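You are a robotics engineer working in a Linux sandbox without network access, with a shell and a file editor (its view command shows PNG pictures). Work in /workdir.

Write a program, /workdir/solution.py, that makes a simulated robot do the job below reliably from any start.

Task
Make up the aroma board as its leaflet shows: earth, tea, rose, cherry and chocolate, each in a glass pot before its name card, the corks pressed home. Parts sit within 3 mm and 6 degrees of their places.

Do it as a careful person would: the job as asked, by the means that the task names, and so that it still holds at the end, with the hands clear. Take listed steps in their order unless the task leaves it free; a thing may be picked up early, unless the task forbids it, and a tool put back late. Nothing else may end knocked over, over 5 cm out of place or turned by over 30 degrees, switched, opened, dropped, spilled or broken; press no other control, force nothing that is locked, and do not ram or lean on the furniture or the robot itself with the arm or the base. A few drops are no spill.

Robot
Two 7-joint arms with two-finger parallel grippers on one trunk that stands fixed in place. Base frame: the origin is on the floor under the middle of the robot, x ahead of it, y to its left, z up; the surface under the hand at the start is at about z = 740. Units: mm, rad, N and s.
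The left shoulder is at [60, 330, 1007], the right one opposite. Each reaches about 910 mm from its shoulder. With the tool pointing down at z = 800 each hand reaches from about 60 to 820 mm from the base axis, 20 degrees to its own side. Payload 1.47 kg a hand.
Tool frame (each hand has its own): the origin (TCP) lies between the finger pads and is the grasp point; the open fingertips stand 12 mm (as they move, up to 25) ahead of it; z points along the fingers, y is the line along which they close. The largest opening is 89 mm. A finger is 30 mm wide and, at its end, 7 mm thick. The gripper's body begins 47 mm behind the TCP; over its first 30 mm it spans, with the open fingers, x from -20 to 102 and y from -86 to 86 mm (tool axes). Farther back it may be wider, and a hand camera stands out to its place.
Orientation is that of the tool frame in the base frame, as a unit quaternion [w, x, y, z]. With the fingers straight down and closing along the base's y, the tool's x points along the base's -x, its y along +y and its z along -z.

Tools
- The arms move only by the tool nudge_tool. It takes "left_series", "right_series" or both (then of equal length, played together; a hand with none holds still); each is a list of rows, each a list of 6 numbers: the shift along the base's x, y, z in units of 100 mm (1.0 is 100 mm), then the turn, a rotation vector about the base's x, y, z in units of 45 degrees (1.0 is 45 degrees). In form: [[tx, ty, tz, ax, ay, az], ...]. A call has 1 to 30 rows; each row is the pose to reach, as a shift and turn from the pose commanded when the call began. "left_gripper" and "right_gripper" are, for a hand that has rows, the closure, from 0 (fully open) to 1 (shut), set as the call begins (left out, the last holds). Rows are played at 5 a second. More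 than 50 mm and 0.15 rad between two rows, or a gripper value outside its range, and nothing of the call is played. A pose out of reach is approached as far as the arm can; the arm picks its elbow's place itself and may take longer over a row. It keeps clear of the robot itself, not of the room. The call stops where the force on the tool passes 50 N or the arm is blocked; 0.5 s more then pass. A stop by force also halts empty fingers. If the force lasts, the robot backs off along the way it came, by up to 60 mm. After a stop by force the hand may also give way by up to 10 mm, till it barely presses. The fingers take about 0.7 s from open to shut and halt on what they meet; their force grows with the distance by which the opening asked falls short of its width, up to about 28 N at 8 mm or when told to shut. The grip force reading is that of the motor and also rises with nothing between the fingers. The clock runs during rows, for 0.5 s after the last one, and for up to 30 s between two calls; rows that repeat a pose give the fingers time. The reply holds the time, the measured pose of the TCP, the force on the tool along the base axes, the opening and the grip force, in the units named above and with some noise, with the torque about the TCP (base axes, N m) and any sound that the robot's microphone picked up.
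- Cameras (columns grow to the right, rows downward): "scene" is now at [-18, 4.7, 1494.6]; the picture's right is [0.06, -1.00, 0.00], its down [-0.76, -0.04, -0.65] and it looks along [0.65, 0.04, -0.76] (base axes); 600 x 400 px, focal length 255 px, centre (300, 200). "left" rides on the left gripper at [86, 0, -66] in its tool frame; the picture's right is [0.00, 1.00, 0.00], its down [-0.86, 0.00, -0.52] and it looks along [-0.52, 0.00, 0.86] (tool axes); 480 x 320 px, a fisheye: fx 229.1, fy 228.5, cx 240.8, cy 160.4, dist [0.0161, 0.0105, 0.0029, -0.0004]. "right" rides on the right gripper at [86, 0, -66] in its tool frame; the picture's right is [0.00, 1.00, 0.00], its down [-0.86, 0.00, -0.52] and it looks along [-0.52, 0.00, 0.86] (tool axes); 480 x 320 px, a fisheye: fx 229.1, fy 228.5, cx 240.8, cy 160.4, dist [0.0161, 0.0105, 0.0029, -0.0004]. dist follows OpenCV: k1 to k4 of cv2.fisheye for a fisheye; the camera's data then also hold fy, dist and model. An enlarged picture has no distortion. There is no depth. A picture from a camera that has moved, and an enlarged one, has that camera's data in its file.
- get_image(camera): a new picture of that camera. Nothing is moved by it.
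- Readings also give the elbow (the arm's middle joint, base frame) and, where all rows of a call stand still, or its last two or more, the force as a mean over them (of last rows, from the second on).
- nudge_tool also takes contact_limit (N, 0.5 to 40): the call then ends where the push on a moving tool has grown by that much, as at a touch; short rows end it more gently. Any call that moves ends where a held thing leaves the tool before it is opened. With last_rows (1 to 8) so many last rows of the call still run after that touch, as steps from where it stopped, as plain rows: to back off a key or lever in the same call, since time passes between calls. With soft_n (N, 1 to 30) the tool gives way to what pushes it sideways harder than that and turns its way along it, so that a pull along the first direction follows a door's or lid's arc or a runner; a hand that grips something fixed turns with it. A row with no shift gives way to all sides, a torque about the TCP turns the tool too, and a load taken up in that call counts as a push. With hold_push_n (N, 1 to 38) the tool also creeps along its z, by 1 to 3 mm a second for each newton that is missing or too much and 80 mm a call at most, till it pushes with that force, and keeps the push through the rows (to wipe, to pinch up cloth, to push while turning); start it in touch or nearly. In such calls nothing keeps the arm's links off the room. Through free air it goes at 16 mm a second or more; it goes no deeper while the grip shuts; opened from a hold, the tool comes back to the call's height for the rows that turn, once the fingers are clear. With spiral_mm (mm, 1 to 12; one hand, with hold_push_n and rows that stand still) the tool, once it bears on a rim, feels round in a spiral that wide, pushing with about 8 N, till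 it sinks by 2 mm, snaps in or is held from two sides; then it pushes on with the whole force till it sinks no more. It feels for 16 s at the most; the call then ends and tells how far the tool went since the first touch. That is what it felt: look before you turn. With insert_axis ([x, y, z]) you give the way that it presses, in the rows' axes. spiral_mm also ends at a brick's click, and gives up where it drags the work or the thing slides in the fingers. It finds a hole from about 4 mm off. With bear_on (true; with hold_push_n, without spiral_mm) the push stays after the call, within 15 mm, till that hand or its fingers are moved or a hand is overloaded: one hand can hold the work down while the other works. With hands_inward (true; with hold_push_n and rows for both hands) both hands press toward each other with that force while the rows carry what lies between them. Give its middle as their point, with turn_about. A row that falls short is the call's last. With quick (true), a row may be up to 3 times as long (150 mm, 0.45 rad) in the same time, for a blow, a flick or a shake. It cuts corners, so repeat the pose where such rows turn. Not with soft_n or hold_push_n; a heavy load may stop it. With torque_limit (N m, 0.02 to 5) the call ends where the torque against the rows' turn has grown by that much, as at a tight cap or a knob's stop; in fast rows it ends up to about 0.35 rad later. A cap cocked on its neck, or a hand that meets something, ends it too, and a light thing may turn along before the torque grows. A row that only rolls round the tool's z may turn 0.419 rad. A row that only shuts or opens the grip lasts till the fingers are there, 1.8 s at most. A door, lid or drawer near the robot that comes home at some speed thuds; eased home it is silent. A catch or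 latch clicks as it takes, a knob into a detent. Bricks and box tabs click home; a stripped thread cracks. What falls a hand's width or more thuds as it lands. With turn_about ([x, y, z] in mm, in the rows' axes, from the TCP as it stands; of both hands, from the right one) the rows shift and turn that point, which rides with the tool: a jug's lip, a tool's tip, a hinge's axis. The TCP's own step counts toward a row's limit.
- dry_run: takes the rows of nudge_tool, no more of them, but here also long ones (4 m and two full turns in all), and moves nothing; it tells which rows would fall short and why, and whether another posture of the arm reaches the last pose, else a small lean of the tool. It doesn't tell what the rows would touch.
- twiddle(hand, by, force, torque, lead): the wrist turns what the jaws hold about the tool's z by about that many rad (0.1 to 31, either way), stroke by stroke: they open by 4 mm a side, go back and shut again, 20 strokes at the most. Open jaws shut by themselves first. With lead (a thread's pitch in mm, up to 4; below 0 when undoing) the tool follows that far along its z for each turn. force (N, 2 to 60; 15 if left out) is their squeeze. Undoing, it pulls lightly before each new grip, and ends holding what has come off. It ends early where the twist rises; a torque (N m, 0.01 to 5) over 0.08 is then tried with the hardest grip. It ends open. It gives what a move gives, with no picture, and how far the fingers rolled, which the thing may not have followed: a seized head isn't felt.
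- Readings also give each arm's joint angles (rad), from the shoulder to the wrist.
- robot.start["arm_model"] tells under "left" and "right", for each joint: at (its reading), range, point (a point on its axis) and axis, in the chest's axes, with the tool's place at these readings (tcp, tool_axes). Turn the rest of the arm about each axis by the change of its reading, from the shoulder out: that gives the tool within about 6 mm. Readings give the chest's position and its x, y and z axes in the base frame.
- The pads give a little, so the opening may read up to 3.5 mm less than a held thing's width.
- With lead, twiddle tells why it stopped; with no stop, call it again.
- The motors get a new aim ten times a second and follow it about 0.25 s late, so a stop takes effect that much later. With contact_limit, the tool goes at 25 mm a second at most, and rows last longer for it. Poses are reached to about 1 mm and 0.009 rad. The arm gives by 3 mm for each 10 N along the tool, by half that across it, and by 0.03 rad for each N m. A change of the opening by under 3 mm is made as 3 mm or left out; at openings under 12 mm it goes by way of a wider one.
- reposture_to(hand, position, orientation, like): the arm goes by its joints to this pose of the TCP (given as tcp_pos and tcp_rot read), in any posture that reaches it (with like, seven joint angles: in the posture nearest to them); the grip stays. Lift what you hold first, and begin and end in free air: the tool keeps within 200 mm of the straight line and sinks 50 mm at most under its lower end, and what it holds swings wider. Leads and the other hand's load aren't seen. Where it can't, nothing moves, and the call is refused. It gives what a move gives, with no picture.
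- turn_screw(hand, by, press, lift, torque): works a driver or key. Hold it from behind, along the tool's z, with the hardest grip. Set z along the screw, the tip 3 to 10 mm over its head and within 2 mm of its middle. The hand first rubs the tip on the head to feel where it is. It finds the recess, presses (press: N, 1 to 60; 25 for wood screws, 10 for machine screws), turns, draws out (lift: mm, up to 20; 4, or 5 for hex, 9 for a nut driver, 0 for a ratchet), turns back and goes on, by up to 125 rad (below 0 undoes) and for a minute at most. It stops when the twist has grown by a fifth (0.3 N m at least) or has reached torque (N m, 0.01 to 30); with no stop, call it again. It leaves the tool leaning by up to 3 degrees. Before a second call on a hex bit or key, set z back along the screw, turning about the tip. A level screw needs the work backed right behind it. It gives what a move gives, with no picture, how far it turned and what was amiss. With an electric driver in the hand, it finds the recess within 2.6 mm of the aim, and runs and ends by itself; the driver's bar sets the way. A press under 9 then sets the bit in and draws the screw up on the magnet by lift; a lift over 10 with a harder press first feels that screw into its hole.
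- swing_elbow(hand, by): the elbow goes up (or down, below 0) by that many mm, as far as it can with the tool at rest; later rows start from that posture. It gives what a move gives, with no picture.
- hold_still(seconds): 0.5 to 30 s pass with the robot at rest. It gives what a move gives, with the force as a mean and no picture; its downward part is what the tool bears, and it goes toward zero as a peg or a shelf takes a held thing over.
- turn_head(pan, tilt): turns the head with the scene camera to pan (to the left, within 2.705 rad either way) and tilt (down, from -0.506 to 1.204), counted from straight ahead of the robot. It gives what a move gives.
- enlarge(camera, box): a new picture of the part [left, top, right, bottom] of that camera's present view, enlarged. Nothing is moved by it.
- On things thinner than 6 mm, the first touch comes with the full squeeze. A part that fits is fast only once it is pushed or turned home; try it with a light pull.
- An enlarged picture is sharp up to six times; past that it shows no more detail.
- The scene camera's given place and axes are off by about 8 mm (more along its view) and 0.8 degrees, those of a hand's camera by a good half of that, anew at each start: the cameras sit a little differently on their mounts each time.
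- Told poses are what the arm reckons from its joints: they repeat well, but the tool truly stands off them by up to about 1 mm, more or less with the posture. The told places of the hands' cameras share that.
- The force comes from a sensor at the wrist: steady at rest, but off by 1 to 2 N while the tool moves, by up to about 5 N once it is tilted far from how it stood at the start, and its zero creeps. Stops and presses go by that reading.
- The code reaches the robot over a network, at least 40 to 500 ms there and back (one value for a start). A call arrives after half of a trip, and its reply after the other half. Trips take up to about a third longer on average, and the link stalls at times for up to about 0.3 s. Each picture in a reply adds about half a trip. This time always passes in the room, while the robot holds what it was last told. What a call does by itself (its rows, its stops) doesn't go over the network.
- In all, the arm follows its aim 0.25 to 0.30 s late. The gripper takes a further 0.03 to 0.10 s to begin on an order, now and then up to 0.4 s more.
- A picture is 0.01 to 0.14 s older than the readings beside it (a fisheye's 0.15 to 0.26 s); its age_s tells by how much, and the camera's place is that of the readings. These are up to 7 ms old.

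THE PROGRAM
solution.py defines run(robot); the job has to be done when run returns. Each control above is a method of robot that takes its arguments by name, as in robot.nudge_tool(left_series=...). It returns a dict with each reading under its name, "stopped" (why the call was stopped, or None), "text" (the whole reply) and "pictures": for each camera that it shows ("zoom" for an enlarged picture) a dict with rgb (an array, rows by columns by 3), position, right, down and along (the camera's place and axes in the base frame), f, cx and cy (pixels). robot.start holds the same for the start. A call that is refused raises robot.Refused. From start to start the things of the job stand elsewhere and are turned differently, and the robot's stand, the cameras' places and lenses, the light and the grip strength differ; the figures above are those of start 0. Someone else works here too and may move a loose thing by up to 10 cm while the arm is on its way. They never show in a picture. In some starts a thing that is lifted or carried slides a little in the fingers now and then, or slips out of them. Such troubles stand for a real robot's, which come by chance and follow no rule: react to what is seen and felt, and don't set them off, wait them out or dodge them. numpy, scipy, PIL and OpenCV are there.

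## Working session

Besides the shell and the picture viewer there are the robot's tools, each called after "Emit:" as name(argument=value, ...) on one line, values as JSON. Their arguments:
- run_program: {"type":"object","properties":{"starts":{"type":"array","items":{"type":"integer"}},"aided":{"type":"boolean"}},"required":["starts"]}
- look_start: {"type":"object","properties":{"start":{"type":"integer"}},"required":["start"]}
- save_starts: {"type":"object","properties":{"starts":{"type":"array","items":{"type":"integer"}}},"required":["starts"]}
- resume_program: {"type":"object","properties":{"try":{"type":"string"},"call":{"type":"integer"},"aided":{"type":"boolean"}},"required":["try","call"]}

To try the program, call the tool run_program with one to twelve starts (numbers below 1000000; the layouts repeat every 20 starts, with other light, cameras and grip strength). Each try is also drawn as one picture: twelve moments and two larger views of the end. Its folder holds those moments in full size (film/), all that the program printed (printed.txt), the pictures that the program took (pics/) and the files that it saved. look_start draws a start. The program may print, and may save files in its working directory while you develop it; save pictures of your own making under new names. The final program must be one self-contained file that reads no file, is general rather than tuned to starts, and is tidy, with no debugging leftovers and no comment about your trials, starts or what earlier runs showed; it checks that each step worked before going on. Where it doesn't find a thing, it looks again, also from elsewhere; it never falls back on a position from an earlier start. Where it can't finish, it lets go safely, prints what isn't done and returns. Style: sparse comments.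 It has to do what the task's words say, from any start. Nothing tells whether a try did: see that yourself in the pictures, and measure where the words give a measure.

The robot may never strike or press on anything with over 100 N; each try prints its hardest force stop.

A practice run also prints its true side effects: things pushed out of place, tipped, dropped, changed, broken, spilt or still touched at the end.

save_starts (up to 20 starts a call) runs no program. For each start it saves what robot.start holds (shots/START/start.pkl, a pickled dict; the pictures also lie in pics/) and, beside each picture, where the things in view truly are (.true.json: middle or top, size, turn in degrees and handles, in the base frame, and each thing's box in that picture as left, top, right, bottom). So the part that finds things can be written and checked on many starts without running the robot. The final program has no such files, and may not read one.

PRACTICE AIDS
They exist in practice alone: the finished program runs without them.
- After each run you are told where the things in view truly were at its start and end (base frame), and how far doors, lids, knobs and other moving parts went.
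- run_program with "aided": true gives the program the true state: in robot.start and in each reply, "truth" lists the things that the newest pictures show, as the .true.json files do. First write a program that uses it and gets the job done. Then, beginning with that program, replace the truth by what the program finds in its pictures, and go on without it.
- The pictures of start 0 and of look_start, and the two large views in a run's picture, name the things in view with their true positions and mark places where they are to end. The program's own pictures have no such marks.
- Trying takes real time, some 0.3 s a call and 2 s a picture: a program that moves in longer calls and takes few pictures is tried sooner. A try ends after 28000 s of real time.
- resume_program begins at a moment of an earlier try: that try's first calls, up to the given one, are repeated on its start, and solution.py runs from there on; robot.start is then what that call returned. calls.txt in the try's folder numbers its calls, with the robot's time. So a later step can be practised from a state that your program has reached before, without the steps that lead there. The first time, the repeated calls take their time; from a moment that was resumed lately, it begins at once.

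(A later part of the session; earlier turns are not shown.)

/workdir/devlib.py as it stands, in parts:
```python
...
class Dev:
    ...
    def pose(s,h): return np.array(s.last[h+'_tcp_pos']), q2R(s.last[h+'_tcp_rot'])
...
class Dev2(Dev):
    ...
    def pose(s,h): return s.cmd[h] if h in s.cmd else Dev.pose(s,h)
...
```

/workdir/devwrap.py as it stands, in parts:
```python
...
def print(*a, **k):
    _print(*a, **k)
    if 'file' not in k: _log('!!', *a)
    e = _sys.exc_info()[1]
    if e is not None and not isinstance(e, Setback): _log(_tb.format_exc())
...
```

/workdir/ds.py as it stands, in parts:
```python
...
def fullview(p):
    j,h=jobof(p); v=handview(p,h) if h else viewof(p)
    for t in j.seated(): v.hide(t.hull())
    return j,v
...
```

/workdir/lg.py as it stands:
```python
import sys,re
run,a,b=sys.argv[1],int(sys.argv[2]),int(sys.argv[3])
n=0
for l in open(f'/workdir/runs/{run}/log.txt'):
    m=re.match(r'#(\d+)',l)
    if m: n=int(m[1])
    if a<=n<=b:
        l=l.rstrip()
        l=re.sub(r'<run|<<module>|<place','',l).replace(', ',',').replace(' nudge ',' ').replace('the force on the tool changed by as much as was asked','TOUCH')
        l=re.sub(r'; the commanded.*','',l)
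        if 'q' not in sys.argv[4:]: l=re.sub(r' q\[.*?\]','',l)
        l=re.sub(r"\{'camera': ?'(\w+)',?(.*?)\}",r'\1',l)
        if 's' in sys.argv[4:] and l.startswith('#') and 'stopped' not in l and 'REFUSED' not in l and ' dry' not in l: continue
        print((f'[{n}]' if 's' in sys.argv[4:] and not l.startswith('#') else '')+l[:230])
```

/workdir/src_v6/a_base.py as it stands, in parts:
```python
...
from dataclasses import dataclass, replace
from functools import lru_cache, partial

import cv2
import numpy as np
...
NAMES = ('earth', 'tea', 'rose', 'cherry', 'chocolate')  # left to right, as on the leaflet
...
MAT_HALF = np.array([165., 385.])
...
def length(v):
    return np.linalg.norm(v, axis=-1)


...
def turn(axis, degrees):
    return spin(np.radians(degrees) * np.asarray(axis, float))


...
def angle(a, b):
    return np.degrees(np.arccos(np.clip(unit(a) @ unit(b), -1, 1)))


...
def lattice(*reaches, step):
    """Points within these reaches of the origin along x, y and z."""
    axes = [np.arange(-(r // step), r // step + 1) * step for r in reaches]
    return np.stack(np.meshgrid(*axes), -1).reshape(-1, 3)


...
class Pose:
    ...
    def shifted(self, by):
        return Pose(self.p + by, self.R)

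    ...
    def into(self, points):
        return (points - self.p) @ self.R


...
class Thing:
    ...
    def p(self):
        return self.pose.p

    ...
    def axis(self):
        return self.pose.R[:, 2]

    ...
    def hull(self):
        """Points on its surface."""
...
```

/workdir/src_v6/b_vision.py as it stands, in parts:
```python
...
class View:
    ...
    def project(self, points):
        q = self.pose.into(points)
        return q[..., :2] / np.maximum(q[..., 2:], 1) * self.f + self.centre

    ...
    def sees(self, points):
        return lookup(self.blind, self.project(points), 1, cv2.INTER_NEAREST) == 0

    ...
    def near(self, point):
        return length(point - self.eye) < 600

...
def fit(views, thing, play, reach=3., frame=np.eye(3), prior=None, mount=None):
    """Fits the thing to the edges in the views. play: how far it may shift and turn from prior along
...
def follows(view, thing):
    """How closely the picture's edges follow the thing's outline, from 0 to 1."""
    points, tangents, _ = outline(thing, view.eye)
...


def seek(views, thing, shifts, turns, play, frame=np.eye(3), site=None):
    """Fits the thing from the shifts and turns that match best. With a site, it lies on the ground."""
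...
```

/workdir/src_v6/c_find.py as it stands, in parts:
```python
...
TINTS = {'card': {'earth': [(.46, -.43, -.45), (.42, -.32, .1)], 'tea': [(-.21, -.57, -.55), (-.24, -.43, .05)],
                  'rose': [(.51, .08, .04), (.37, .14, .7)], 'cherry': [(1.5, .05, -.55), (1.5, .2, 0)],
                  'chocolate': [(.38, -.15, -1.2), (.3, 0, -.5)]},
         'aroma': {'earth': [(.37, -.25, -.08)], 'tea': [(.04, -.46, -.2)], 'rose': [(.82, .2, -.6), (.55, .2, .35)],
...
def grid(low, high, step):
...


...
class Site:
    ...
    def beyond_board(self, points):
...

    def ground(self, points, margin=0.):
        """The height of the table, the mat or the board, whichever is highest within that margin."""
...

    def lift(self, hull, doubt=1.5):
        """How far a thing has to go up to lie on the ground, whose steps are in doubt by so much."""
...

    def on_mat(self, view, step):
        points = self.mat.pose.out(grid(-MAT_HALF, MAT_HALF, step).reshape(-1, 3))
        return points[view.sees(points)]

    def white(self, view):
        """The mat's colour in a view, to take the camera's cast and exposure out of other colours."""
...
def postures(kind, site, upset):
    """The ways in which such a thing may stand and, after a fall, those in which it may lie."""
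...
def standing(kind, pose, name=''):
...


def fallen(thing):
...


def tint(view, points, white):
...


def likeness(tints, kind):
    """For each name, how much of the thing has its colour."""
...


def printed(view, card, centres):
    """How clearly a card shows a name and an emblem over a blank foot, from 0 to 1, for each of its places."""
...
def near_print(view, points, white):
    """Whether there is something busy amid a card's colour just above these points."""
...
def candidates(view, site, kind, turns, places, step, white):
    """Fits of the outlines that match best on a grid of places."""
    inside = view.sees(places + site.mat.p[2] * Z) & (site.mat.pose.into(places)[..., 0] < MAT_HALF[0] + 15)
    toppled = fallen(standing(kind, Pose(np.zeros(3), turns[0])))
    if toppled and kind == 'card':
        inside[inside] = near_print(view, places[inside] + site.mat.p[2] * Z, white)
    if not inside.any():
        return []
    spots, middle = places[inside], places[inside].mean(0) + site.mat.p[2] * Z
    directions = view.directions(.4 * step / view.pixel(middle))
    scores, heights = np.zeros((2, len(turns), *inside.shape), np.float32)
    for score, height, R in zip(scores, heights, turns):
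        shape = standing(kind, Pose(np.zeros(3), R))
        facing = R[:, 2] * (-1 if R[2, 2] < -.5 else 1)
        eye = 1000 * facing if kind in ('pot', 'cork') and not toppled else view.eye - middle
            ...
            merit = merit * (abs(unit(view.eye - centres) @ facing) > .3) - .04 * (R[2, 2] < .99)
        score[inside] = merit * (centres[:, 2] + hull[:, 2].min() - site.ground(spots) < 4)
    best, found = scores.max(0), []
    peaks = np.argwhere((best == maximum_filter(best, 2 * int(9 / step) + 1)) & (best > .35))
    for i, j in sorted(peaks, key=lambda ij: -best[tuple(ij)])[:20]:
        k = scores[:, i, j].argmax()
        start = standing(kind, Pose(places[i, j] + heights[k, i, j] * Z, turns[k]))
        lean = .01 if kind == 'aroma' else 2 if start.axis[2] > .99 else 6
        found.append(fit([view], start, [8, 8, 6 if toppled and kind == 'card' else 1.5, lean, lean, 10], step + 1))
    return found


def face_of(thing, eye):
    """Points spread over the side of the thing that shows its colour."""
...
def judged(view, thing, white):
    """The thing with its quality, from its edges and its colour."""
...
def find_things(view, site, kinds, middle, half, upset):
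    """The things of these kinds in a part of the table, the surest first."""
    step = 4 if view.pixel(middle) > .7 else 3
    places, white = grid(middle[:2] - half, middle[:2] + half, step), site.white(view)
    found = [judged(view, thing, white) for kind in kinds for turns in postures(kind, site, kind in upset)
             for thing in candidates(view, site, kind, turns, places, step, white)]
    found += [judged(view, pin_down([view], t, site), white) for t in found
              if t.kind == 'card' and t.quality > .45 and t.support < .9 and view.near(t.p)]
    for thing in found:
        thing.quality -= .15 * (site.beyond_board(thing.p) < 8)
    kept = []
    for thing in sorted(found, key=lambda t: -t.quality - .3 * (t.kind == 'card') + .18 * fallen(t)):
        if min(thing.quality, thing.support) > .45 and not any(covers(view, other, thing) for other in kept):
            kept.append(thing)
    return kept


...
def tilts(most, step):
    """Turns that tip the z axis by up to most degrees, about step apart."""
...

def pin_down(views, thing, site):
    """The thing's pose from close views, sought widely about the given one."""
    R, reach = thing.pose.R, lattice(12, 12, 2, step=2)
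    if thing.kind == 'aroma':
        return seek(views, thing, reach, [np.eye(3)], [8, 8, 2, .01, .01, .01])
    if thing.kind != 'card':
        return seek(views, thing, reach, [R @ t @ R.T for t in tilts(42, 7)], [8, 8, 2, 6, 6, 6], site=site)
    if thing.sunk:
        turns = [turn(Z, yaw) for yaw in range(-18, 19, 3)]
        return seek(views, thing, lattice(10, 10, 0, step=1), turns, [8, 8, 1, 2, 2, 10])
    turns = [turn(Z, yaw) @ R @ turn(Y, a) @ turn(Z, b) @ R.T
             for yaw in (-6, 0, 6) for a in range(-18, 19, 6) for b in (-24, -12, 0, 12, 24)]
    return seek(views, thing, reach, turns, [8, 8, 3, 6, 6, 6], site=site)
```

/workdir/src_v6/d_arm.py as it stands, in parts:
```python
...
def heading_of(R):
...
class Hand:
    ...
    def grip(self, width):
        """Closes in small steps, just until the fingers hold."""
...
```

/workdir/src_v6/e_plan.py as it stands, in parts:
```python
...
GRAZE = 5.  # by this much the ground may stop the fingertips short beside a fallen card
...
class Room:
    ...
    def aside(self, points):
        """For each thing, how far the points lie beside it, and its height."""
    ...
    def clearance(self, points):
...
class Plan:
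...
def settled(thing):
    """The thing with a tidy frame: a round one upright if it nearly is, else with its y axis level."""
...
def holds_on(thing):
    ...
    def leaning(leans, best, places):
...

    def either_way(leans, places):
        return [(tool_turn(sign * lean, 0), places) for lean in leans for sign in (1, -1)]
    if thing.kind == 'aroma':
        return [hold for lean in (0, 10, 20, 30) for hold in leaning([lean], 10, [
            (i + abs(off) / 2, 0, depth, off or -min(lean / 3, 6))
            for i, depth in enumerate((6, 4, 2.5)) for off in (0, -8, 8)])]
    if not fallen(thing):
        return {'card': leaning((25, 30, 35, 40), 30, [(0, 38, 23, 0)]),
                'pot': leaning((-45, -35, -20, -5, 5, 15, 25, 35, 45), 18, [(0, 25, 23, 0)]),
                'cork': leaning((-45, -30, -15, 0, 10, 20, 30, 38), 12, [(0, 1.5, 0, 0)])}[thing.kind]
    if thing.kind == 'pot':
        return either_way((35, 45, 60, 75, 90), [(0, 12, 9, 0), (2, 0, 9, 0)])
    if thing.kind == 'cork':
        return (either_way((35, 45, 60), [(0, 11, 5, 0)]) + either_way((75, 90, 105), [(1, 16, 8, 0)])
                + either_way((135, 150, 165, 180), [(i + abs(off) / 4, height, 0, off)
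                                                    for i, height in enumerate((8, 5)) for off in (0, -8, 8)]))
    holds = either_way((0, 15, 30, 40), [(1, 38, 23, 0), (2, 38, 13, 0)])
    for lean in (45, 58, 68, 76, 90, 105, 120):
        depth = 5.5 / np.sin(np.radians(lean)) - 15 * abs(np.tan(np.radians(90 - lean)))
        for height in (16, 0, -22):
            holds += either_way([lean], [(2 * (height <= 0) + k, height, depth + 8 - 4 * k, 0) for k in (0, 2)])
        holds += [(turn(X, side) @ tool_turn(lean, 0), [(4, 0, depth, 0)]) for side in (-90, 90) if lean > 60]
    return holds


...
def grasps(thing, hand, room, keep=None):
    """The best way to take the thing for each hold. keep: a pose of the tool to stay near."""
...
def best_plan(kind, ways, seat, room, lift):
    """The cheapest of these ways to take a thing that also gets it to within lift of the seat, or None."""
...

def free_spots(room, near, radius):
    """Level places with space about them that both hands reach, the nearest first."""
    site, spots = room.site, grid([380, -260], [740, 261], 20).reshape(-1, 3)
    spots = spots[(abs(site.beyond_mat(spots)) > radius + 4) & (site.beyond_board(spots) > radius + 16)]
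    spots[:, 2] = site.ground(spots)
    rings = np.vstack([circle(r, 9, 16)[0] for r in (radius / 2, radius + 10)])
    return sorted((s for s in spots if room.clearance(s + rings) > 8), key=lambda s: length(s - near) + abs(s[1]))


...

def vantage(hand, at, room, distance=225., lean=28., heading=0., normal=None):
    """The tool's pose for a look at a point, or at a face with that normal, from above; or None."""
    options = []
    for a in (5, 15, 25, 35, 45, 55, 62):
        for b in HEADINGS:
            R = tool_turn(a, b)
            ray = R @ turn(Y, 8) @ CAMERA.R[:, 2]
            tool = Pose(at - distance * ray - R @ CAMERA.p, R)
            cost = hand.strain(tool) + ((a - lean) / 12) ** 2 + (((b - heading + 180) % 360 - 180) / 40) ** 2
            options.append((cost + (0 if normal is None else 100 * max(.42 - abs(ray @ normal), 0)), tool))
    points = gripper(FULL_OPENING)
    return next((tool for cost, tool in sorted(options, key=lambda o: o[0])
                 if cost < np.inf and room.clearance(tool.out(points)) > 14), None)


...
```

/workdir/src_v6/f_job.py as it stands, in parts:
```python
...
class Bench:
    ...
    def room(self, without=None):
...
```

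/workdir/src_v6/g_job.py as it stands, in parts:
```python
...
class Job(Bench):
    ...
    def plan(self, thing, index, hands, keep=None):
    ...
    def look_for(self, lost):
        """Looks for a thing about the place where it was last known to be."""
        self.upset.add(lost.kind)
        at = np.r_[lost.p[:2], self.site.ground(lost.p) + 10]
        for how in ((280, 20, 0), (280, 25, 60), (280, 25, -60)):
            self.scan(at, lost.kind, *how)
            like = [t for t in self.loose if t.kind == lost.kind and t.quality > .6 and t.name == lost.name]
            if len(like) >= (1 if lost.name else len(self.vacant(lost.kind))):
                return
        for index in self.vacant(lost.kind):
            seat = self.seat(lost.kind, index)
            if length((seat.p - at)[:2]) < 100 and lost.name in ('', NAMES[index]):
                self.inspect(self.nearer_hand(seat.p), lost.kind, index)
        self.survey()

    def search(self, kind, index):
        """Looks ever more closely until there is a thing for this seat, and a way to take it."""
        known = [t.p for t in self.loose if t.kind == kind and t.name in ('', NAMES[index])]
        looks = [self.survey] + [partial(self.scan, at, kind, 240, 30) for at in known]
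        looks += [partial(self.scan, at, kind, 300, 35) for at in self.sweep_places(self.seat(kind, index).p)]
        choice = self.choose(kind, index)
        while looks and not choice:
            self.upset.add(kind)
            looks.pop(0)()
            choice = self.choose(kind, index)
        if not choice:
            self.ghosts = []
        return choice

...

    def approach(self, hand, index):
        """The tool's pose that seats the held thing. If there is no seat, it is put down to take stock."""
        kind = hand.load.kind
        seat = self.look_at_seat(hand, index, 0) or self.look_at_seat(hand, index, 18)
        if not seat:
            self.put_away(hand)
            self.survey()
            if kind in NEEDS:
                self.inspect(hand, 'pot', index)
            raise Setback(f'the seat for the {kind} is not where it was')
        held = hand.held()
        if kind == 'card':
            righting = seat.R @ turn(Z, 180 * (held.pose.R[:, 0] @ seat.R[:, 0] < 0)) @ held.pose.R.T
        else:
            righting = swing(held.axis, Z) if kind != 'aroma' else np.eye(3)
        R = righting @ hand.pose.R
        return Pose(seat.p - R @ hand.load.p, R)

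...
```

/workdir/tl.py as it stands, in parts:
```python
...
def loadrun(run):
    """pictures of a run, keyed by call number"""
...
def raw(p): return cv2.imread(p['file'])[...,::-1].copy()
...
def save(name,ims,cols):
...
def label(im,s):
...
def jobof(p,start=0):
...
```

```bash
cd /workdir; python lg.py 016_start0 130 160 s | grep -v "^\[[0-9]*\] *\(pot\|aroma\|cork\)" | cut -c1-150 | head -30; echo ...; python lg.py 016_start0 255 275 s | grep -v "^\[[0-9]*\] *\(pot\|aroma\|cork\)" | cut -c1-150 | head -20; echo ...;  python lg.py 016_start0 345 375 s | grep -v "^\[[0-9]*\] *\(pot\|aroma\|cork\)" | cut -c1-170 | head -20; echo; python lg.py 016_start9 220 240 s | grep -v "^\[[0-9]*\] *\(pot\|aroma\|cork\)" | cut -c1-150 | head -12; echo; python lg.py 016_start13 200 220 s | grep -v "^\[[0-9]*\] *\(pot\|aroma\|cork\)" | cut -c1-150 | head -16;  python lg.py 016_start13 385 400 s | grep -v "^\[[0-9]*\] *\(pot\|aroma\|cork\)" | cut -c1-150 | head -12; ls runs/016_start13
```

```text
[131]  * DROP at card:tea@[691.1,-27.4,851.5] rot[0.1,0.2,0.0] s1.00 q0.85
[132]!! tea card: the card has slipped out
[137]  * scan [673.9,39.1,787.9]
[137]      card:cherry@[754.6,-30.3,789.6] rot[-0.2,-0.0,0.1] s0.95 q0.79
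[137]      card:chocolate@[756.7,129.6,790.4] rot[-0.2,0.2,-1.2] s0.92 q0.70
[137]      card:rose@[756.6,209.0,790.3] rot[-0.3,0.4,-0.4] s0.99 q0.67
[140]  * scan [673.9,39.1,787.9]
[140]      card:cherry@[754.6,-30.3,789.6] rot[-0.2,-0.0,0.1] s0.95 q0.79
[140]      card:chocolate@[757.0,129.5,790.1] rot[-0.5,0.2,-1.6] s0.93 q0.70
[140]      card:rose@[756.8,208.4,790.2] rot[-0.6,0.4,-0.6] s0.99 q0.68
[143]  * scan [673.9,39.1,787.9]
[143]      card:cherry@[754.6,-30.3,789.6] rot[-0.2,-0.0,0.1] s0.95 q0.79
[143]      card:chocolate@[756.7,129.9,790.4] rot[-0.1,0.2,-1.2] s0.90 q0.71
[143]      card:rose@[756.7,209.6,790.4] rot[-0.1,0.4,-0.4] s0.97 q0.67
[146]  * seen_seated None
[149]  * seen_seated None
[154]  * survey
[154]      card:rose@[797.8,221.5,751.9] rot[-9.6,89.5,10.8] s0.88 q0.71
[154]      card:chocolate@[756.7,129.9,790.4] rot[-0.1,0.2,-1.2] s0.90 q0.71
[154]      card:cherry@[754.2,-30.4,790.2] rot[-0.2,-0.2,0.1] s0.93 q0.60
[154]  * choose ==== card 1 none
[157]  * survey
[157]      card:rose@[797.9,221.5,751.8] rot[-9.8,89.5,10.5] s0.86 q0.71
[157]      card:chocolate@[756.7,129.9,790.4] rot[-0.1,0.2,-1.2] s0.90 q0.71
[157]      card:cherry@[754.1,-30.3,790.2] rot[-0.2,-0.2,0.2] s0.95 q0.60
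[157]  * choose ==== card 1 none
[160]  * scan [732.9,139.4,759.6]
[160]      card:rose@[797.9,221.5,751.8] rot[-9.8,89.5,10.5] s0.86 q0.71
[160]      card:cherry@[754.1,-30.3,790.2] rot[-0.2,-0.2,0.2] s0.95 q0.60
[160]      card:chocolate@[756.3,129.8,790.1] rot[0.0,0.1,-0.1] s1.00 q0.75
...
[256]  * DROP at card:cherry@[704.9,-27.2,853.2] rot[-0.0,0.1,0.1] s1.00 q0.93
[257]!! cherry card: the card has slipped out
[260]  * scan [654.3,-22.5,788.3]
[260]      card:tea@[797.9,221.5,751.8] rot[-9.8,89.5,10.5] s0.86 q0.71
[260]      card:chocolate@[754.1,128.1,790.2] rot[-1.4,0.9,-1.5] s0.91 q0.71
[260]      card:rose@[749.8,-25.5,746.7] rot[-1.7,83.9,-3.0] s0.92 q0.58
[263]  * scan [654.3,-22.5,788.3]
[263]      card:tea@[797.9,221.5,751.8] rot[-9.8,89.5,10.5] s0.86 q0.71
[263]      card:chocolate@[754.5,128.1,791.0] rot[-0.2,0.0,-1.6] s0.83 q0.70
[263]      card:rose@[746.9,-27.6,754.9] rot[-0.2,87.8,-0.6] s0.97 q0.66
[266]  * scan [654.3,-22.5,788.3]
[266]      card:tea@[797.9,221.5,751.8] rot[-9.8,89.5,10.5] s0.86 q0.71
[266]      card:chocolate@[754.7,129.2,790.6] rot[-0.5,0.3,-1.3] s0.86 q0.71
[266]      card:rose@[750.4,-25.8,746.3] rot[-1.0,83.4,-2.7] s0.94 q0.59
[269]  * seen_seated None
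[272]  * seen_seated None
...
[345]  * fetch cost21.6 width50.0 head-0 aside=True L40 load card:chocolate@[-24.3,-0.0,28.8] rot[169.1,-0.0,61.6] s1.00 q1.02
[346]  * check_load card:chocolate@[-24.5,-0.1,29.5] rot[169.0,0.2,61.9] s0.89 q1.02 TRUE d[1.3,-0.0,0.4] tilt0 yaw-90.0
#352 t1013.8 l _play<feel<put_away [379.2,-40.0,818.5] e[-0.2,0.2,14.3] F[-0.2,1.3,2.4] w50.1/18.0 stopped in row 9 (left hand): TOUCH
[355]  * choose ==== card 4 card:chocolate@[379.7,-39.8,780.1] rot[0.1,-0.1,0.3] s0.89 q1.02 left cost21.3 aside=True
[360]  * spot card:chocolate@[415.9,-39.1,742.0] rot[-2.2,89.5,2.8] s0.95 q0.90 TRUE d[0.9,-0.1,0.0] tilt90 yaw-87.0
[365]  * confirm card:chocolate@[415.7,-39.3,741.9] rot[-2.4,89.7,2.3] s0.95 q0.90 TRUE d[0.7,-0.3,-0.1] tilt90 yaw-87.0
[365]!! chocolate card: the left hand can't take the card there
[366]  * choose ==== card 4 none
[371]  * survey
[371]      card:chocolate@[415.7,-39.3,741.9] rot[-2.4,89.7,2.3] s0.95 q0.89
[371]  * choose ==== card 4 none
[374]  * scan [415.7,-39.3,741.9]
[374]      card:chocolate@[413.3,-38.4,740.7] rot[-2.1,90.7,2.8] s0.97 q0.91
[374]  * choose ==== card 4 none

[220]  * DROP at card:chocolate@[752.3,-137.2,861.2] rot[0.1,0.3,-0.2] s1.00 q0.91
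[221]!! chocolate card: the card has slipped out
[224]  * scan [738.0,-205.0,759.6]
[224]      card:chocolate@[795.8,-134.9,753.2] rot[1.0,109.0,1.2] s0.99 q0.66
[224]  * choose ==== card 4 none
[229]  * survey
[229]      card:chocolate@[795.8,-134.9,753.2] rot[1.0,109.0,1.2] s0.99 q0.62
[229]  * choose ==== card 4 none
[232]  * scan [795.8,-134.9,753.2]
[232]      card:chocolate@[796.4,-136.8,746.2] rot[0.3,105.4,-0.1] s0.96 q0.67
[232]  * choose ==== card 4 none
[235]  * scan [733.2,-289.3,760.0]

[203]  * scan [663.3,-68.2,788.1]
[203]      card:cherry@[754.1,-180.0,790.5] rot[-0.3,-0.1,-1.2] s0.90 q0.64
[203]      card:tea@[191.8,-17.5,745.7] rot[63.8,73.2,-74.1] s0.77 q0.60
[203]      card:chocolate@[201.2,-85.2,764.0] rot[-35.1,49.9,67.6] s0.58 q0.55
[203]      card:tea@[190.7,-150.6,748.5] rot[51.7,91.1,-90.8] s0.75 q0.61
[203]      card:chocolate@[754.4,-21.2,791.2] rot[-0.3,0.6,0.7] s0.86 q0.75
[206]  * scan [663.3,-68.2,788.1]
[206]      card:cherry@[754.1,-180.0,790.5] rot[-0.3,-0.1,-1.2] s0.90 q0.64
[206]      card:tea@[191.8,-17.5,745.7] rot[63.8,73.2,-74.1] s0.77 q0.60
[206]      card:chocolate@[201.2,-85.2,764.0] rot[-35.1,49.9,67.6] s0.58 q0.55
[206]      card:tea@[190.7,-150.6,748.5] rot[51.7,91.1,-90.8] s0.75 q0.61
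[206]      card:chocolate@[754.7,-22.0,791.3] rot[-0.5,0.5,0.8] s0.85 q0.75
[209]  * scan [663.3,-68.2,788.1]
[209]      card:cherry@[754.1,-180.0,790.5] rot[-0.3,-0.1,-1.2] s0.90 q0.64
[209]      card:tea@[191.8,-17.5,745.7] rot[63.8,73.2,-74.1] s0.77 q0.60
[209]      card:chocolate@[201.2,-85.2,764.0] rot[-35.1,49.9,67.6] s0.58 q0.55
[385]  * DROP at card:chocolate@[751.3,-38.0,855.2] rot[-0.3,0.2,0.0] s1.00 q1.04
[386]!! chocolate card: the card has slipped out
[389]  * scan [738.9,-107.7,760.6]
[389]      card:tea@[692.5,-178.2,790.4] rot[-0.1,-0.1,-8.0] s0.80 q0.48
[389]      card:rose@[683.9,2.5,788.4] rot[-42.5,1.8,169.8] s1.00 q0.70
[389]      card:cherry@[201.1,-79.5,764.1] rot[-34.6,50.3,67.6] s0.57 q0.56
[389]      card:chocolate@[708.7,-88.4,744.9] rot[72.1,66.5,-69.1] s1.00 q0.83
[389]  * choose ==== card 4 none
[394]  * survey
[394]      card:rose@[683.9,2.5,788.4] rot[-42.5,1.8,169.8] s1.00 q0.62
[394]      card:chocolate@[708.7,-88.4,744.9] rot[72.1,66.5,-69.1] s1.00 q0.62
[394]      card:tea@[695.4,-178.5,790.3] rot[-0.5,0.0,-8.3] s0.83 q0.51
calls.txt
film
film.png
log.txt
pics
pics.pkl
printed.txt
solution.py
```

```bash
cd /workdir; cat > y2.py <<'E'
from ds import *
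ims=[]
for run,n,c in (('016_start0',137,[691,-27,790]),('016_start0',140,[691,-27,790]),('016_start0',263,[743,-26,764]),('016_start13',112,[691,-179,790]),('016_start13',203,[685,4,786]),('016_start9',224,[794,-136,757])):
    P=loadrun(run); p=P[n]; j,v=fullview(p); c=np.array(c,float); white=j.site.white(v)
    places=grid(c[:2]-60,c[:2]+60,3)
    F=[judged(v,t,white) for turns in postures('card',j.site,True) for t in candidates(v,j.site,'card',turns,places,3,white)]
    print(run,n)
    for f in sorted(F,key=lambda f:-f.quality)[:4]:
        print('   ',f.name,f.p.round(),f't{angle(f.axis,Z):.0f} q{f.quality:.2f} s{f.support:.2f} f{follows(v,f):.2f} pr{printed(v,f,f.p[None])[0]:.2f}',f.likeness,np.median(tint(v,face_of(f,v.eye),white),0))
    u=v.project(c); im=raw(p); ims.append(label(cv2.resize(cv2.getRectSubPix(im,(200,200),(float(u[0]),float(u[1]))),(440,440),interpolation=cv2.INTER_CUBIC),f'{run} {n}'))
save('y2.png',ims,3)
E
python y2.py
```

```text
016_start0 137
    chocolate [667.   3. 818.] t0 q0.47 s0.73 f0.59 pr0.00 [0.02 0.   0.21 0.   0.31] [ 0.29 -0.03 -0.05]
    rose [667. -51. 818.] t0 q0.42 s0.78 f0.72 pr0.00 [0.03 0.   0.17 0.   0.11] [ 0.29 -0.04  0.17]
    earth [747. -27. 790.] t0 q0.33 s0.50 f0.49 pr0.00 [0.22 0.   0.01 0.01 0.03] [ 0.33 -0.22 -0.32]
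    rose [657. -88. 818.] t2 q0.31 s0.57 f0.61 pr0.00 [0.03 0.   0.12 0.   0.08] [ 0.29 -0.05  0.24]
016_start0 140
    chocolate [667.   3. 818.] t0 q0.46 s0.72 f0.57 pr0.00 [0.02 0.   0.22 0.   0.36] [ 0.3  -0.03 -0.09]
    rose [667. -49. 818.] t0 q0.37 s0.75 f0.64 pr0.00 [0.03 0.   0.17 0.   0.12] [ 0.29 -0.05  0.15]
    rose [639.   8. 818.] t4 q0.31 s0.53 f0.53 pr0.00 [0.15 0.   0.16 0.   0.13] [ 0.39 -0.11  0.03]
    chocolate [691. -27. 790.] t0 q0.30 s1.00 f0.78 pr0.00 [0.01 0.03 0.   0.   0.04] [ 0.07 -0.28 -0.81]
016_start0 263
    rose [747. -27. 753.] t87 q0.65 s0.95 f0.87 pr1.00 [0.   0.   0.17 0.04 0.  ] [1.14 0.14 0.13]
    rose [743. -29. 791.] t0 q0.35 s0.56 f0.59 pr0.00 [0.   0.   0.17 0.02 0.  ] [1.03 0.14 0.15]
    rose [765. -43. 778.] t78 q0.31 s0.64 f0.39 pr1.00 [0.   0.   0.19 0.01 0.04] [0.49 0.1  0.14]
    rose [752. -26. 791.] t3 q0.30 s0.63 f0.52 pr0.00 [0.   0.   0.16 0.02 0.  ] [1.11 0.13 0.14]
016_start13 112
    chocolate [ 665. -147.  818.] t0 q0.41 s0.77 f0.51 pr0.00 [0.01 0.   0.19 0.   0.53] [ 0.31 -0.03 -0.25]
    chocolate [ 673. -200.  818.] t1 q0.40 s0.61 f0.63 pr0.00 [0.04 0.   0.16 0.   0.2 ] [ 0.3  -0.06  0.1 ]
    earth [ 750. -178.  791.] t0 q0.37 s0.54 f0.66 pr0.00 [0.14 0.   0.02 0.01 0.02] [ 0.93 -0.08 -0.7 ]
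    chocolate [ 656. -239.  818.] t3 q0.32 s0.57 f0.60 pr0.00 [0.04 0.   0.13 0.   0.14] [ 0.3  -0.06  0.15]
016_start13 203
    rose [686.   1. 785.] t25 q0.60 s0.74 f0.71 pr1.00 [0.   0.   0.58 0.   0.  ] [0.44 0.13 0.46]
    chocolate [659.  17. 818.] t1 q0.59 s0.83 f0.74 pr0.00 [0.   0.   0.12 0.   0.68] [ 0.26  0.   -0.29]
    chocolate [660.  -7. 818.] t2 q0.48 s0.55 f0.60 pr0.00 [0.01 0.   0.2  0.   0.6 ] [ 0.29  0.   -0.2 ]
    rose [691. -10. 791.] t1 q0.39 s0.69 f0.49 pr0.00 [0.   0.   0.62 0.   0.03] [0.44 0.13 0.47]
016_start9 224
    chocolate [ 796. -135.  753.] t109 q0.66 s0.99 f0.78 pr1.00 [0.01 0.   0.03 0.   0.71] [ 0.29 -0.02 -0.55]
    chocolate [ 780. -133.  790.] t0 q0.37 s0.67 f0.43 pr0.14 [0.   0.   0.04 0.   0.86] [ 0.3  -0.   -0.55]
    chocolate [ 782. -169.  773.] t60 q0.34 s0.37 f0.34 pr1.00 [0.   0.   0.02 0.   0.34] [ 0.04  0.01 -0.11]
    chocolate [ 811. -145.  780.] t1 q0.32 s0.44 f0.39 pr0.00 [0.03 0.   0.02 0.   0.51] [ 0.27 -0.1  -0.49]
(880, 1320, 3)
```

View /workdir/v/y2.png

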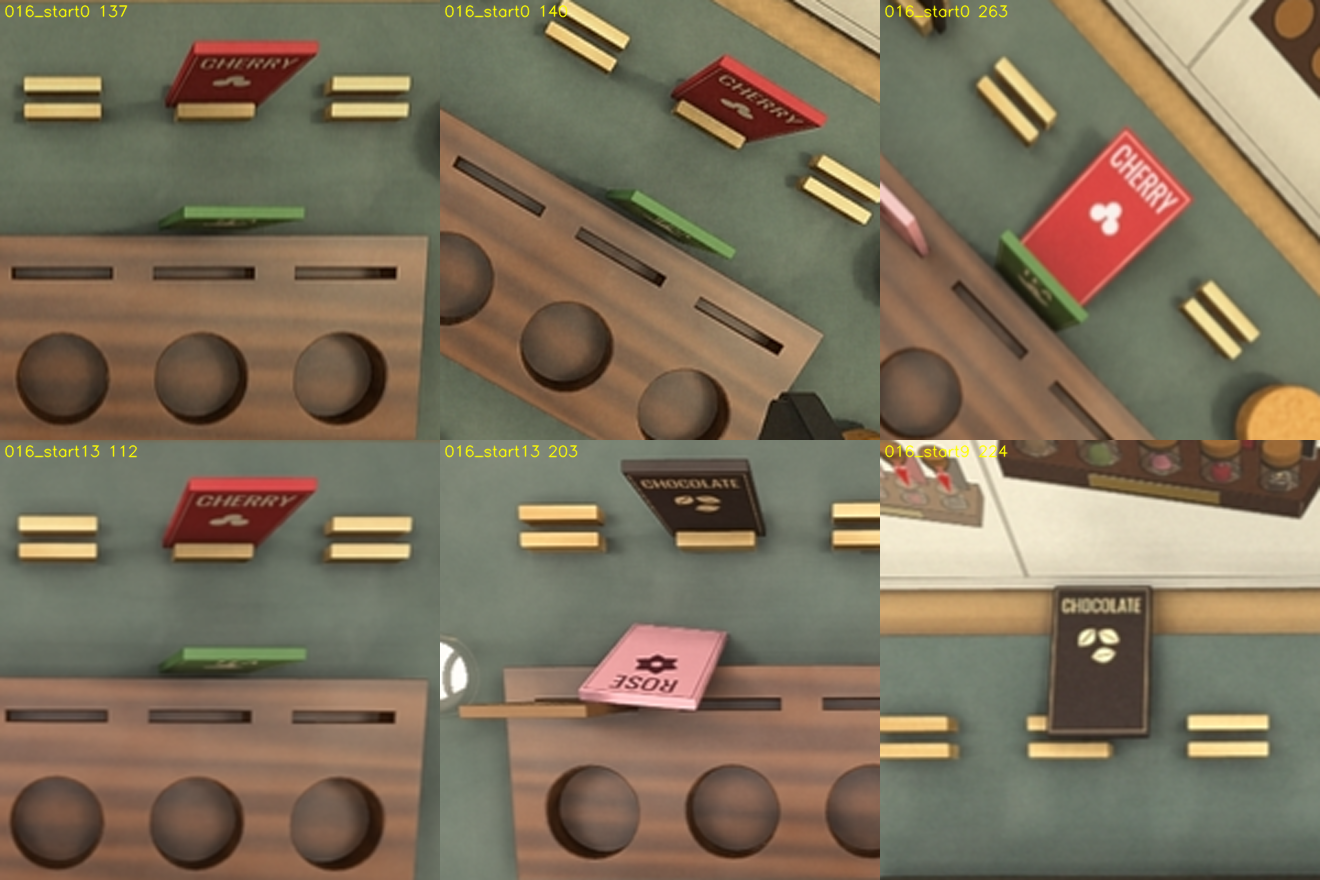

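```bash
cd /workdir; python - <<'E'
def sub(f,a,b):
    s=open(f).read(); assert s.count(a)==1,(f,a,s.count(a)); open(f,'w').write(s.replace(a,b))
f='src/c_find.py'
sub(f,"'cherry': [(1.5, .05, -.55), (1.5, .2, 0)],\n","\n                  'cherry': [(1.5, .05, -.55), (1.5, .2, 0), (1.15, .14, .1)],\n")
s=open(f).read().replace("(.37, .14, .7)], \n","(.37, .14, .7)],\n"); open(f,'w').write(s)
sub(f,'''    def on_mat(self, view, step):''','''    def resting(self, thing, eye):
        """A fallen thing that seems sunk in the ground is nearer to the eye than it seems."""
        up = max(self.lift(thing.hull(), 4), 0) if fallen(thing) else 0
        return replace(thing, pose=thing.pose.shifted((eye - thing.p) / (eye - thing.p)[2] * up))

    def on_mat(self, view, step):''')
sub(f,'''    inside = view.sees(places + site.mat.p[2] * Z) & (site.mat.pose.into(places)[..., 0] < MAT_HALF[0] + 15)
    toppled = fallen(standing(kind, Pose(np.zeros(3), turns[0])))
    if toppled and kind == 'card':
        inside[inside] = near_print(view, places[inside] + site.mat.p[2] * Z, white)
''','''    depth = site.mat.pose.into(places)[..., 0]
    inside = view.sees(places + site.mat.p[2] * Z) & (depth < MAT_HALF[0] + 15) & (depth > -MAT_HALF[0] - 190)
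    toppled = fallen(standing(kind, Pose(np.zeros(3), turns[0])))
    if toppled and kind == 'card':
        inside &= view.near(places + site.mat.p[2] * Z)
        inside[inside] = near_print(view, places[inside] + site.mat.p[2] * Z, white)
''')
sub(f,'''        found.append(fit([view], start, [8, 8, 6 if toppled and kind == 'card' else 1.5, lean, lean, 10], step + 1))
''','''        play = [8, 8, 4 if toppled and kind == 'card' else 1.5, lean, lean, 10]
        found.append(site.resting(fit([view], start, play, step + 1), view.eye))
''')
sub(f,"thing.quality -= .15 * (site.beyond_board(thing.p) < 8)","thing.quality -= .15 * (site.beyond_board(thing.p) < (-3 if thing.kind == 'card' else 8))")
s=open(f).read(); a=s.index('def pin_down')
s=s[:a]+'''def pin_down(views, thing, site):
    """The thing's pose from close views, sought widely about the given one."""
    R, reach = thing.pose.R, lattice(12, 12, 2, step=2)
    if thing.kind == 'aroma':
        return seek(views, thing, reach, [np.eye(3)], [8, 8, 2, .01, .01, .01])
    if thing.sunk:
        turns = [turn(Z, yaw) for yaw in range(-18, 19, 3)]
        return seek(views, thing, lattice(10, 10, 0, step=1), turns, [8, 8, 1, 2, 2, 10])
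    turns = [R @ t @ R.T for t in tilts(42, 7)]
    if thing.kind == 'card':
        turns = [turn(Z, yaw) @ R @ turn(Y, a) @ turn(Z, b) @ R.T
                 for yaw in (-6, 0, 6) for a in range(-18, 19, 6) for b in (-24, -12, 0, 12, 24)]
    return site.resting(seek(views, thing, reach, turns, [8, 8, 2, 6, 6, 6], site=site), views[-1].eye)
'''
open(f,'w').write(s)
f='src/g_job.py'
sub(f,'''        for how in ((280, 20, 0), (280, 25, 60), (280, 25, -60)):
''','''        for how in ((280, 20, 0), (250, 55, 0), (260, 45, 50), (260, 45, -50)):
''')
sub(f,"partial(self.scan, at, kind, 300, 35) for","partial(self.scan, at, kind, 300, 45) for")
sub('src/e_plan.py',"grid([380, -260], [740, 261], 20)","grid([420, -260], [740, 261], 20)")
E
cat > y3.py <<'E'
from ds import *
for run,n,c,idx in (('016_start0',263,[743,-26,764],3),('016_start0',360,[415,-39,742],4),('016_start13',203,[685,4,786],2),('016_start13',389,[711,-88,752],4),('016_start9',224,[794,-136,757],4),('016_start9',232,[794,-136,757],4)):
    P=loadrun(run); p=P[n]; j,v=fullview(p); c=np.array(c,float)
    F=find_things(v,j.site,{'card'},c,60,{'card'}); f=min(F,key=lambda f:length(f.p-c))
    j.loose=[t for t in j.loose if t.kind!='card' or t.sunk and length(t.p-c)>30]
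    for h in j.hands: h.load=None
    j.loose.append(f); plan=j.plan(f,idx,j.hands); room=j.room(f)
    print(run,n,f.name,(f.p-c).round(1),f't{angle(f.axis,Z):.0f} q{f.quality:.2f} s{f.support:.2f}',f.likeness.max().round(2),'ways',[len(grasps(f,h,room)) for h in j.hands],
      plan and f'{plan.hand.side} c{plan.cost:.0f} aside={plan.aside} L{np.degrees(np.arctan2(plan.grip.R[0,2],-plan.grip.R[2,2])):.0f} hd{heading_of(plan.pick.R):.0f}')
E
python y3.py
```

```text
016_start0 263 cherry [-3.6 -1.8  2.9] t75 q0.89 s1.00 0.76 ways [0, 0] None
016_start0 360 chocolate [0.5 0.4 2.3] t89 q0.89 s0.83 0.7 ways [19, 19] None
016_start13 203 rose [-0.8 -2.6  2.5] t27 q0.60 s0.72 0.62 ways [0, 0] None
016_start13 389 chocolate [-1.6 -1.1  2.7] t90 q0.85 s1.00 0.58 ways [0, 0] None
016_start9 224 chocolate [ 1.  -0.6 -0.3] t110 q0.68 s0.80 0.72 ways [0, 0] None
016_start9 232 chocolate [ 1.1 -0.7 -3.9] t106 q0.65 s0.96 0.74 ways [0, 0] None
```

```bash
cd /workdir; sed -i "s/    for lean in (45, 58, 68, 76, 90, 105, 120):/    for lean in (45, 58, 68, 76, 90, 105, 120, 135, 150):/; s/for side in (-90, 90) if lean > 60\]/for side in (-90, 90) if lean > 50]/" src/e_plan.py; cat > y4.py <<'E'
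"""planner chains for cards that fell between holder and seat"""
from tl import *
import collections; C=collections.defaultdict(str)
RUNS=sys.argv[1:]
MODES={'stand':(81,0,12.5),'backlean':(99,-64,-8),'steep':(77,-25,9),'holderaway':(133,74,-13.5),'faraway':(184,106,-20.5),'holdertoward':(120,-100,-17),'flatfar':(192,90,-25),'onboard':(15,-90,2.5)}
rng=np.random.default_rng(0)
for run in RUNS:
    P=loadrun(run); seen=set()
    for p in P.values():
        if 'approach' not in p['who'] or p['cam']=='scene': continue
        l=p['state']['hands'][p['cam']]['load']
        if not l or l['kind']!='card' or l['name'] in seen: continue
        seen.add(l['name']); j,h=jobof(p,int(run.split('start')[1])); idx=NAMES.index(l['name'])
        for x in j.hands: x.load=None
        hy={'earth':0,'tea':-160,'rose':160,'cherry':-80,'chocolate':80}[l['name']]
        for mode,(x,tilt,z) in MODES.items():
            y=hy+(rng.uniform(0,1)*((2-idx)*72-hy) if mode in('stand','backlean','onboard') else rng.uniform(-15,15)) if mode!='onboard' else (2-idx)*72
            t=standing('card',j.site.board.pose@Pose(np.array([x,y,z]),turn(Y,tilt)),l['name']); room=j.room()
            if min(np.min(np.maximum(a,t.hull()[:,2]-hh)) for a,hh in list(room.aside(t.hull()))[5:])<0: continue
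            chain=''
            for step in range(4):
                j.loose.append(t); plan=j.plan(t,idx,j.hands); j.loose.remove(t)
                if not plan:
                    room=j.room(); n=sum(len(grasps(t,h,room)) for h in j.hands); chain+='N' if not n else 'n'; break
                if not plan.aside: chain+='S'; break
                t=settled(standing('card',plan.put@plan.grip,t.name)); chain+='u' if t.axis[2]>.9 else 'f'
            C[mode]+=chain+' '
    for m in MODES: C[m]+='| '
for m in MODES: print(f'{m:13}',C[m])
E
(python y4.py 015_start17 015_start4 > o1.txt & python y4.py 014_start2 014_start5 > o2.txt; wait); cat o1.txt o2.txt
```

```text
stand         S S N S S | S S N S N | 
backlean      S S n S S | S S uS S S | 
steep         S S S | S S S | 
holderaway    n S n n S | fS fS S fS uS | 
faraway       N n N n n | fS fS N fS fN | 
holdertoward  S n n S S | S S fN S uS | 
flatfar       N N N n n | N N N fS fN | 
onboard       S S S S S | S S S S S | 
stand         S S N S S | S S N S N | 
backlean      S S uS uS S | S S S uS S | 
steep         S S S | S S S | 
holderaway    fN fS fS fS fS | fS fS S S S | 
faraway       N n N fS fS | ffS fS N fS fS | 
holdertoward  S uS uS S S | S fS fS S S | 
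flatfar       N N N fS fS | N N N fS fS | 
onboard       S S S S S | S S S S S | 
```

```bash
cd /workdir; python - <<'E'
def sub(f,a,b):
    s=open(f).read(); assert s.count(a)==1,(f,a,s.count(a)); open(f,'w').write(s.replace(a,b))
f='src/e_plan.py'
sub(f,'''        return {'card': leaning((25, 30, 35, 40), 30, [(0, 38, 23, 0)]),
''','''        return {'card': leaning((25, 30, 35, 40), 30, [(0, 38, 23, 0), (6, 38, 12, 0)])
                + leaning((-15, 0, 15), 30, [(4, 38, 23, 0), (8, 38, 12, 0)]),
''')
s=open(f).read(); a=s.index('def free_spots'); b=s.index('def vantage')
s=s[:a]+'''def free_spots(room, thing, R):
    """Poses with that turn in which the thing would rest level with space about it, the nearest first."""
    site, hull = room.site, replace(thing, pose=Pose(np.zeros(3), R)).hull()
    spots = grid([400, -400], [720, 401], 20).reshape(-1, 3)
    under = spots[:, None] + hull[::3]
    spots = spots[(site.ground(under, 5).max(1) == site.ground(under, -5).min(1)) & (site.beyond_board(spots) > 45)]
    spots[:, 2] = site.ground(spots) - hull[:, 2].min()
    tried = []
    for spot in sorted(spots, key=lambda s: length(s - thing.p) + abs(s[1])):
        if all(length(spot - other) > 35 for other in tried) and room.clearance(spot + hull + 12 * Z) > 11:
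            tried.append(spot)
            yield Pose(spot, R)


def plan_aside(thing, ways, room):
    """A plan that puts the thing down where it can be taken in a better way: upright or, failing that,
    lying with its top away from the robot."""
    upright = [turn(Z, yaw) for yaw in ((0, -45, 45, 90) if thing.kind == 'card' else (0,))]
    flat = [turn(Z, yaw) @ turn(Y, 90) for yaw in (0, -45, 45, -90, 90)]
    for rank, R in enumerate(upright + flat if ways else []):
        lift = GRAZE if rank < len(upright) else 12
        plans = [best_plan(thing.kind, ways, spot, room, lift) for spot in islice(free_spots(room, thing, R), 10)]
        plan = min(filter(None, plans), key=lambda p: p.cost, default=None)
        if plan:
            return replace(plan, cost=plan.cost + 20 + 3 * rank, aside=True)
    return None


'''+s[b:]
open(f,'w').write(s)
sub('src/a_base.py',"from functools import lru_cache, partial\n","from functools import lru_cache, partial\nfrom itertools import islice\n")
E
time (python y4.py 015_start17 015_start4 > o1.txt & python y4.py 014_start2 014_start5 > o2.txt; wait); cat o1.txt o2.txt; python y3.py
```

```text
stand         S S S S S | S S S S S | 
backlean      S S uS S S | S S uS S S | 
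steep         S S S | S S S | 
holderaway    fN S uS uS S | fN fS S fN uS | 
faraway       N fS N fuS fS | fN fS N fN fuS | 
holdertoward  S uS uS S S | S S fS S uS | 
flatfar       N N N fS fS | N N N fN fuS | 
onboard       S S S S S | S S S S S | 
stand         S S S S S | S S S S S | 
backlean      S S uS uS S | S S S uS S | 
steep         S S S | S S S | 
holderaway    fS fS uS uS uS | fN fS S S S | 
faraway       N fS N fN fS | fN fS N fS fuS | 
holdertoward  S uS uS S S | S uS uS S S | 
flatfar       N N N fN fS | N N N fS fuS | 
onboard       S S S S S | S S S S S | 
016_start0 263 cherry [-3.6 -1.8  2.9] t75 q0.89 s1.00 0.76 ways [0, 0] None
016_start0 360 chocolate [0.5 0.4 2.3] t89 q0.89 s0.83 0.7 ways [19, 19] right c24 aside=True L58 hd3
016_start13 203 rose [-0.8 -2.6  2.5] t27 q0.60 s0.72 0.62 ways [0, 0] None
016_start13 389 chocolate [-1.6 -1.1  2.7] t90 q0.85 s1.00 0.58 ways [0, 0] None
016_start9 224 chocolate [ 1.  -0.6 -0.3] t110 q0.68 s0.80 0.72 ways [0, 0] None
016_start9 232 chocolate [ 1.1 -0.7 -3.9] t106 q0.65 s0.96 0.74 ways [0, 3] right c37 aside=True L135 hd-0
real	0m25.902s
user	0m48.697s
sys	0m0.140s
```

```bash
cd /workdir; python - <<'E'
def sub(f,a,b):
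    s=open(f).read(); assert s.count(a)==1,(f,a,s.count(a)); open(f,'w').write(s.replace(a,b))
sub('src/e_plan.py','''        plan = min(filter(None, plans), key=lambda p: p.cost, default=None)
        if plan:
            return replace(plan, cost=plan.cost + 20 + 3 * rank, aside=True)
''','''        for plan in sorted(filter(None, plans), key=lambda p: p.cost):
            if grasps(settled(standing(thing.kind, plan.put @ plan.grip)), plan.hand, room):
                return replace(plan, cost=plan.cost + 20 + 3 * rank, aside=True)
''')
E
time (python y4.py 015_start4 > o1.txt & python y4.py 014_start2 > o2.txt; wait); paste o1.txt o2.txt
sed -i "s/^_DROP = .*/_DROP = dict(kinds=('card','pot','aroma','cork'), only=('card','pot','aroma','cork'), share=.3, seed=2)/" dropper.py; python build.py dropper.py
```

```text
stand         S S S S S | 	stand         S S S S S | 
backlean      S S uS S S | 	backlean      S S uS uS S | 
steep         S S S | 	steep         S S S | 
holderaway    n fS uS S uS | 	holderaway    fS fS uS uS uS | 
faraway       N fuS N n fuS | 	faraway       N fS N n fS | 
holdertoward  S S fS S uS | 	holdertoward  S uS uS S S | 
flatfar       N N N n fuS | 	flatfar       N N N n fS | 
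onboard       S S S S S | 	onboard       S S S S S | 
1963 lines
real	0m41.749s
user	1m11.595s
sys	0m0.138s
```

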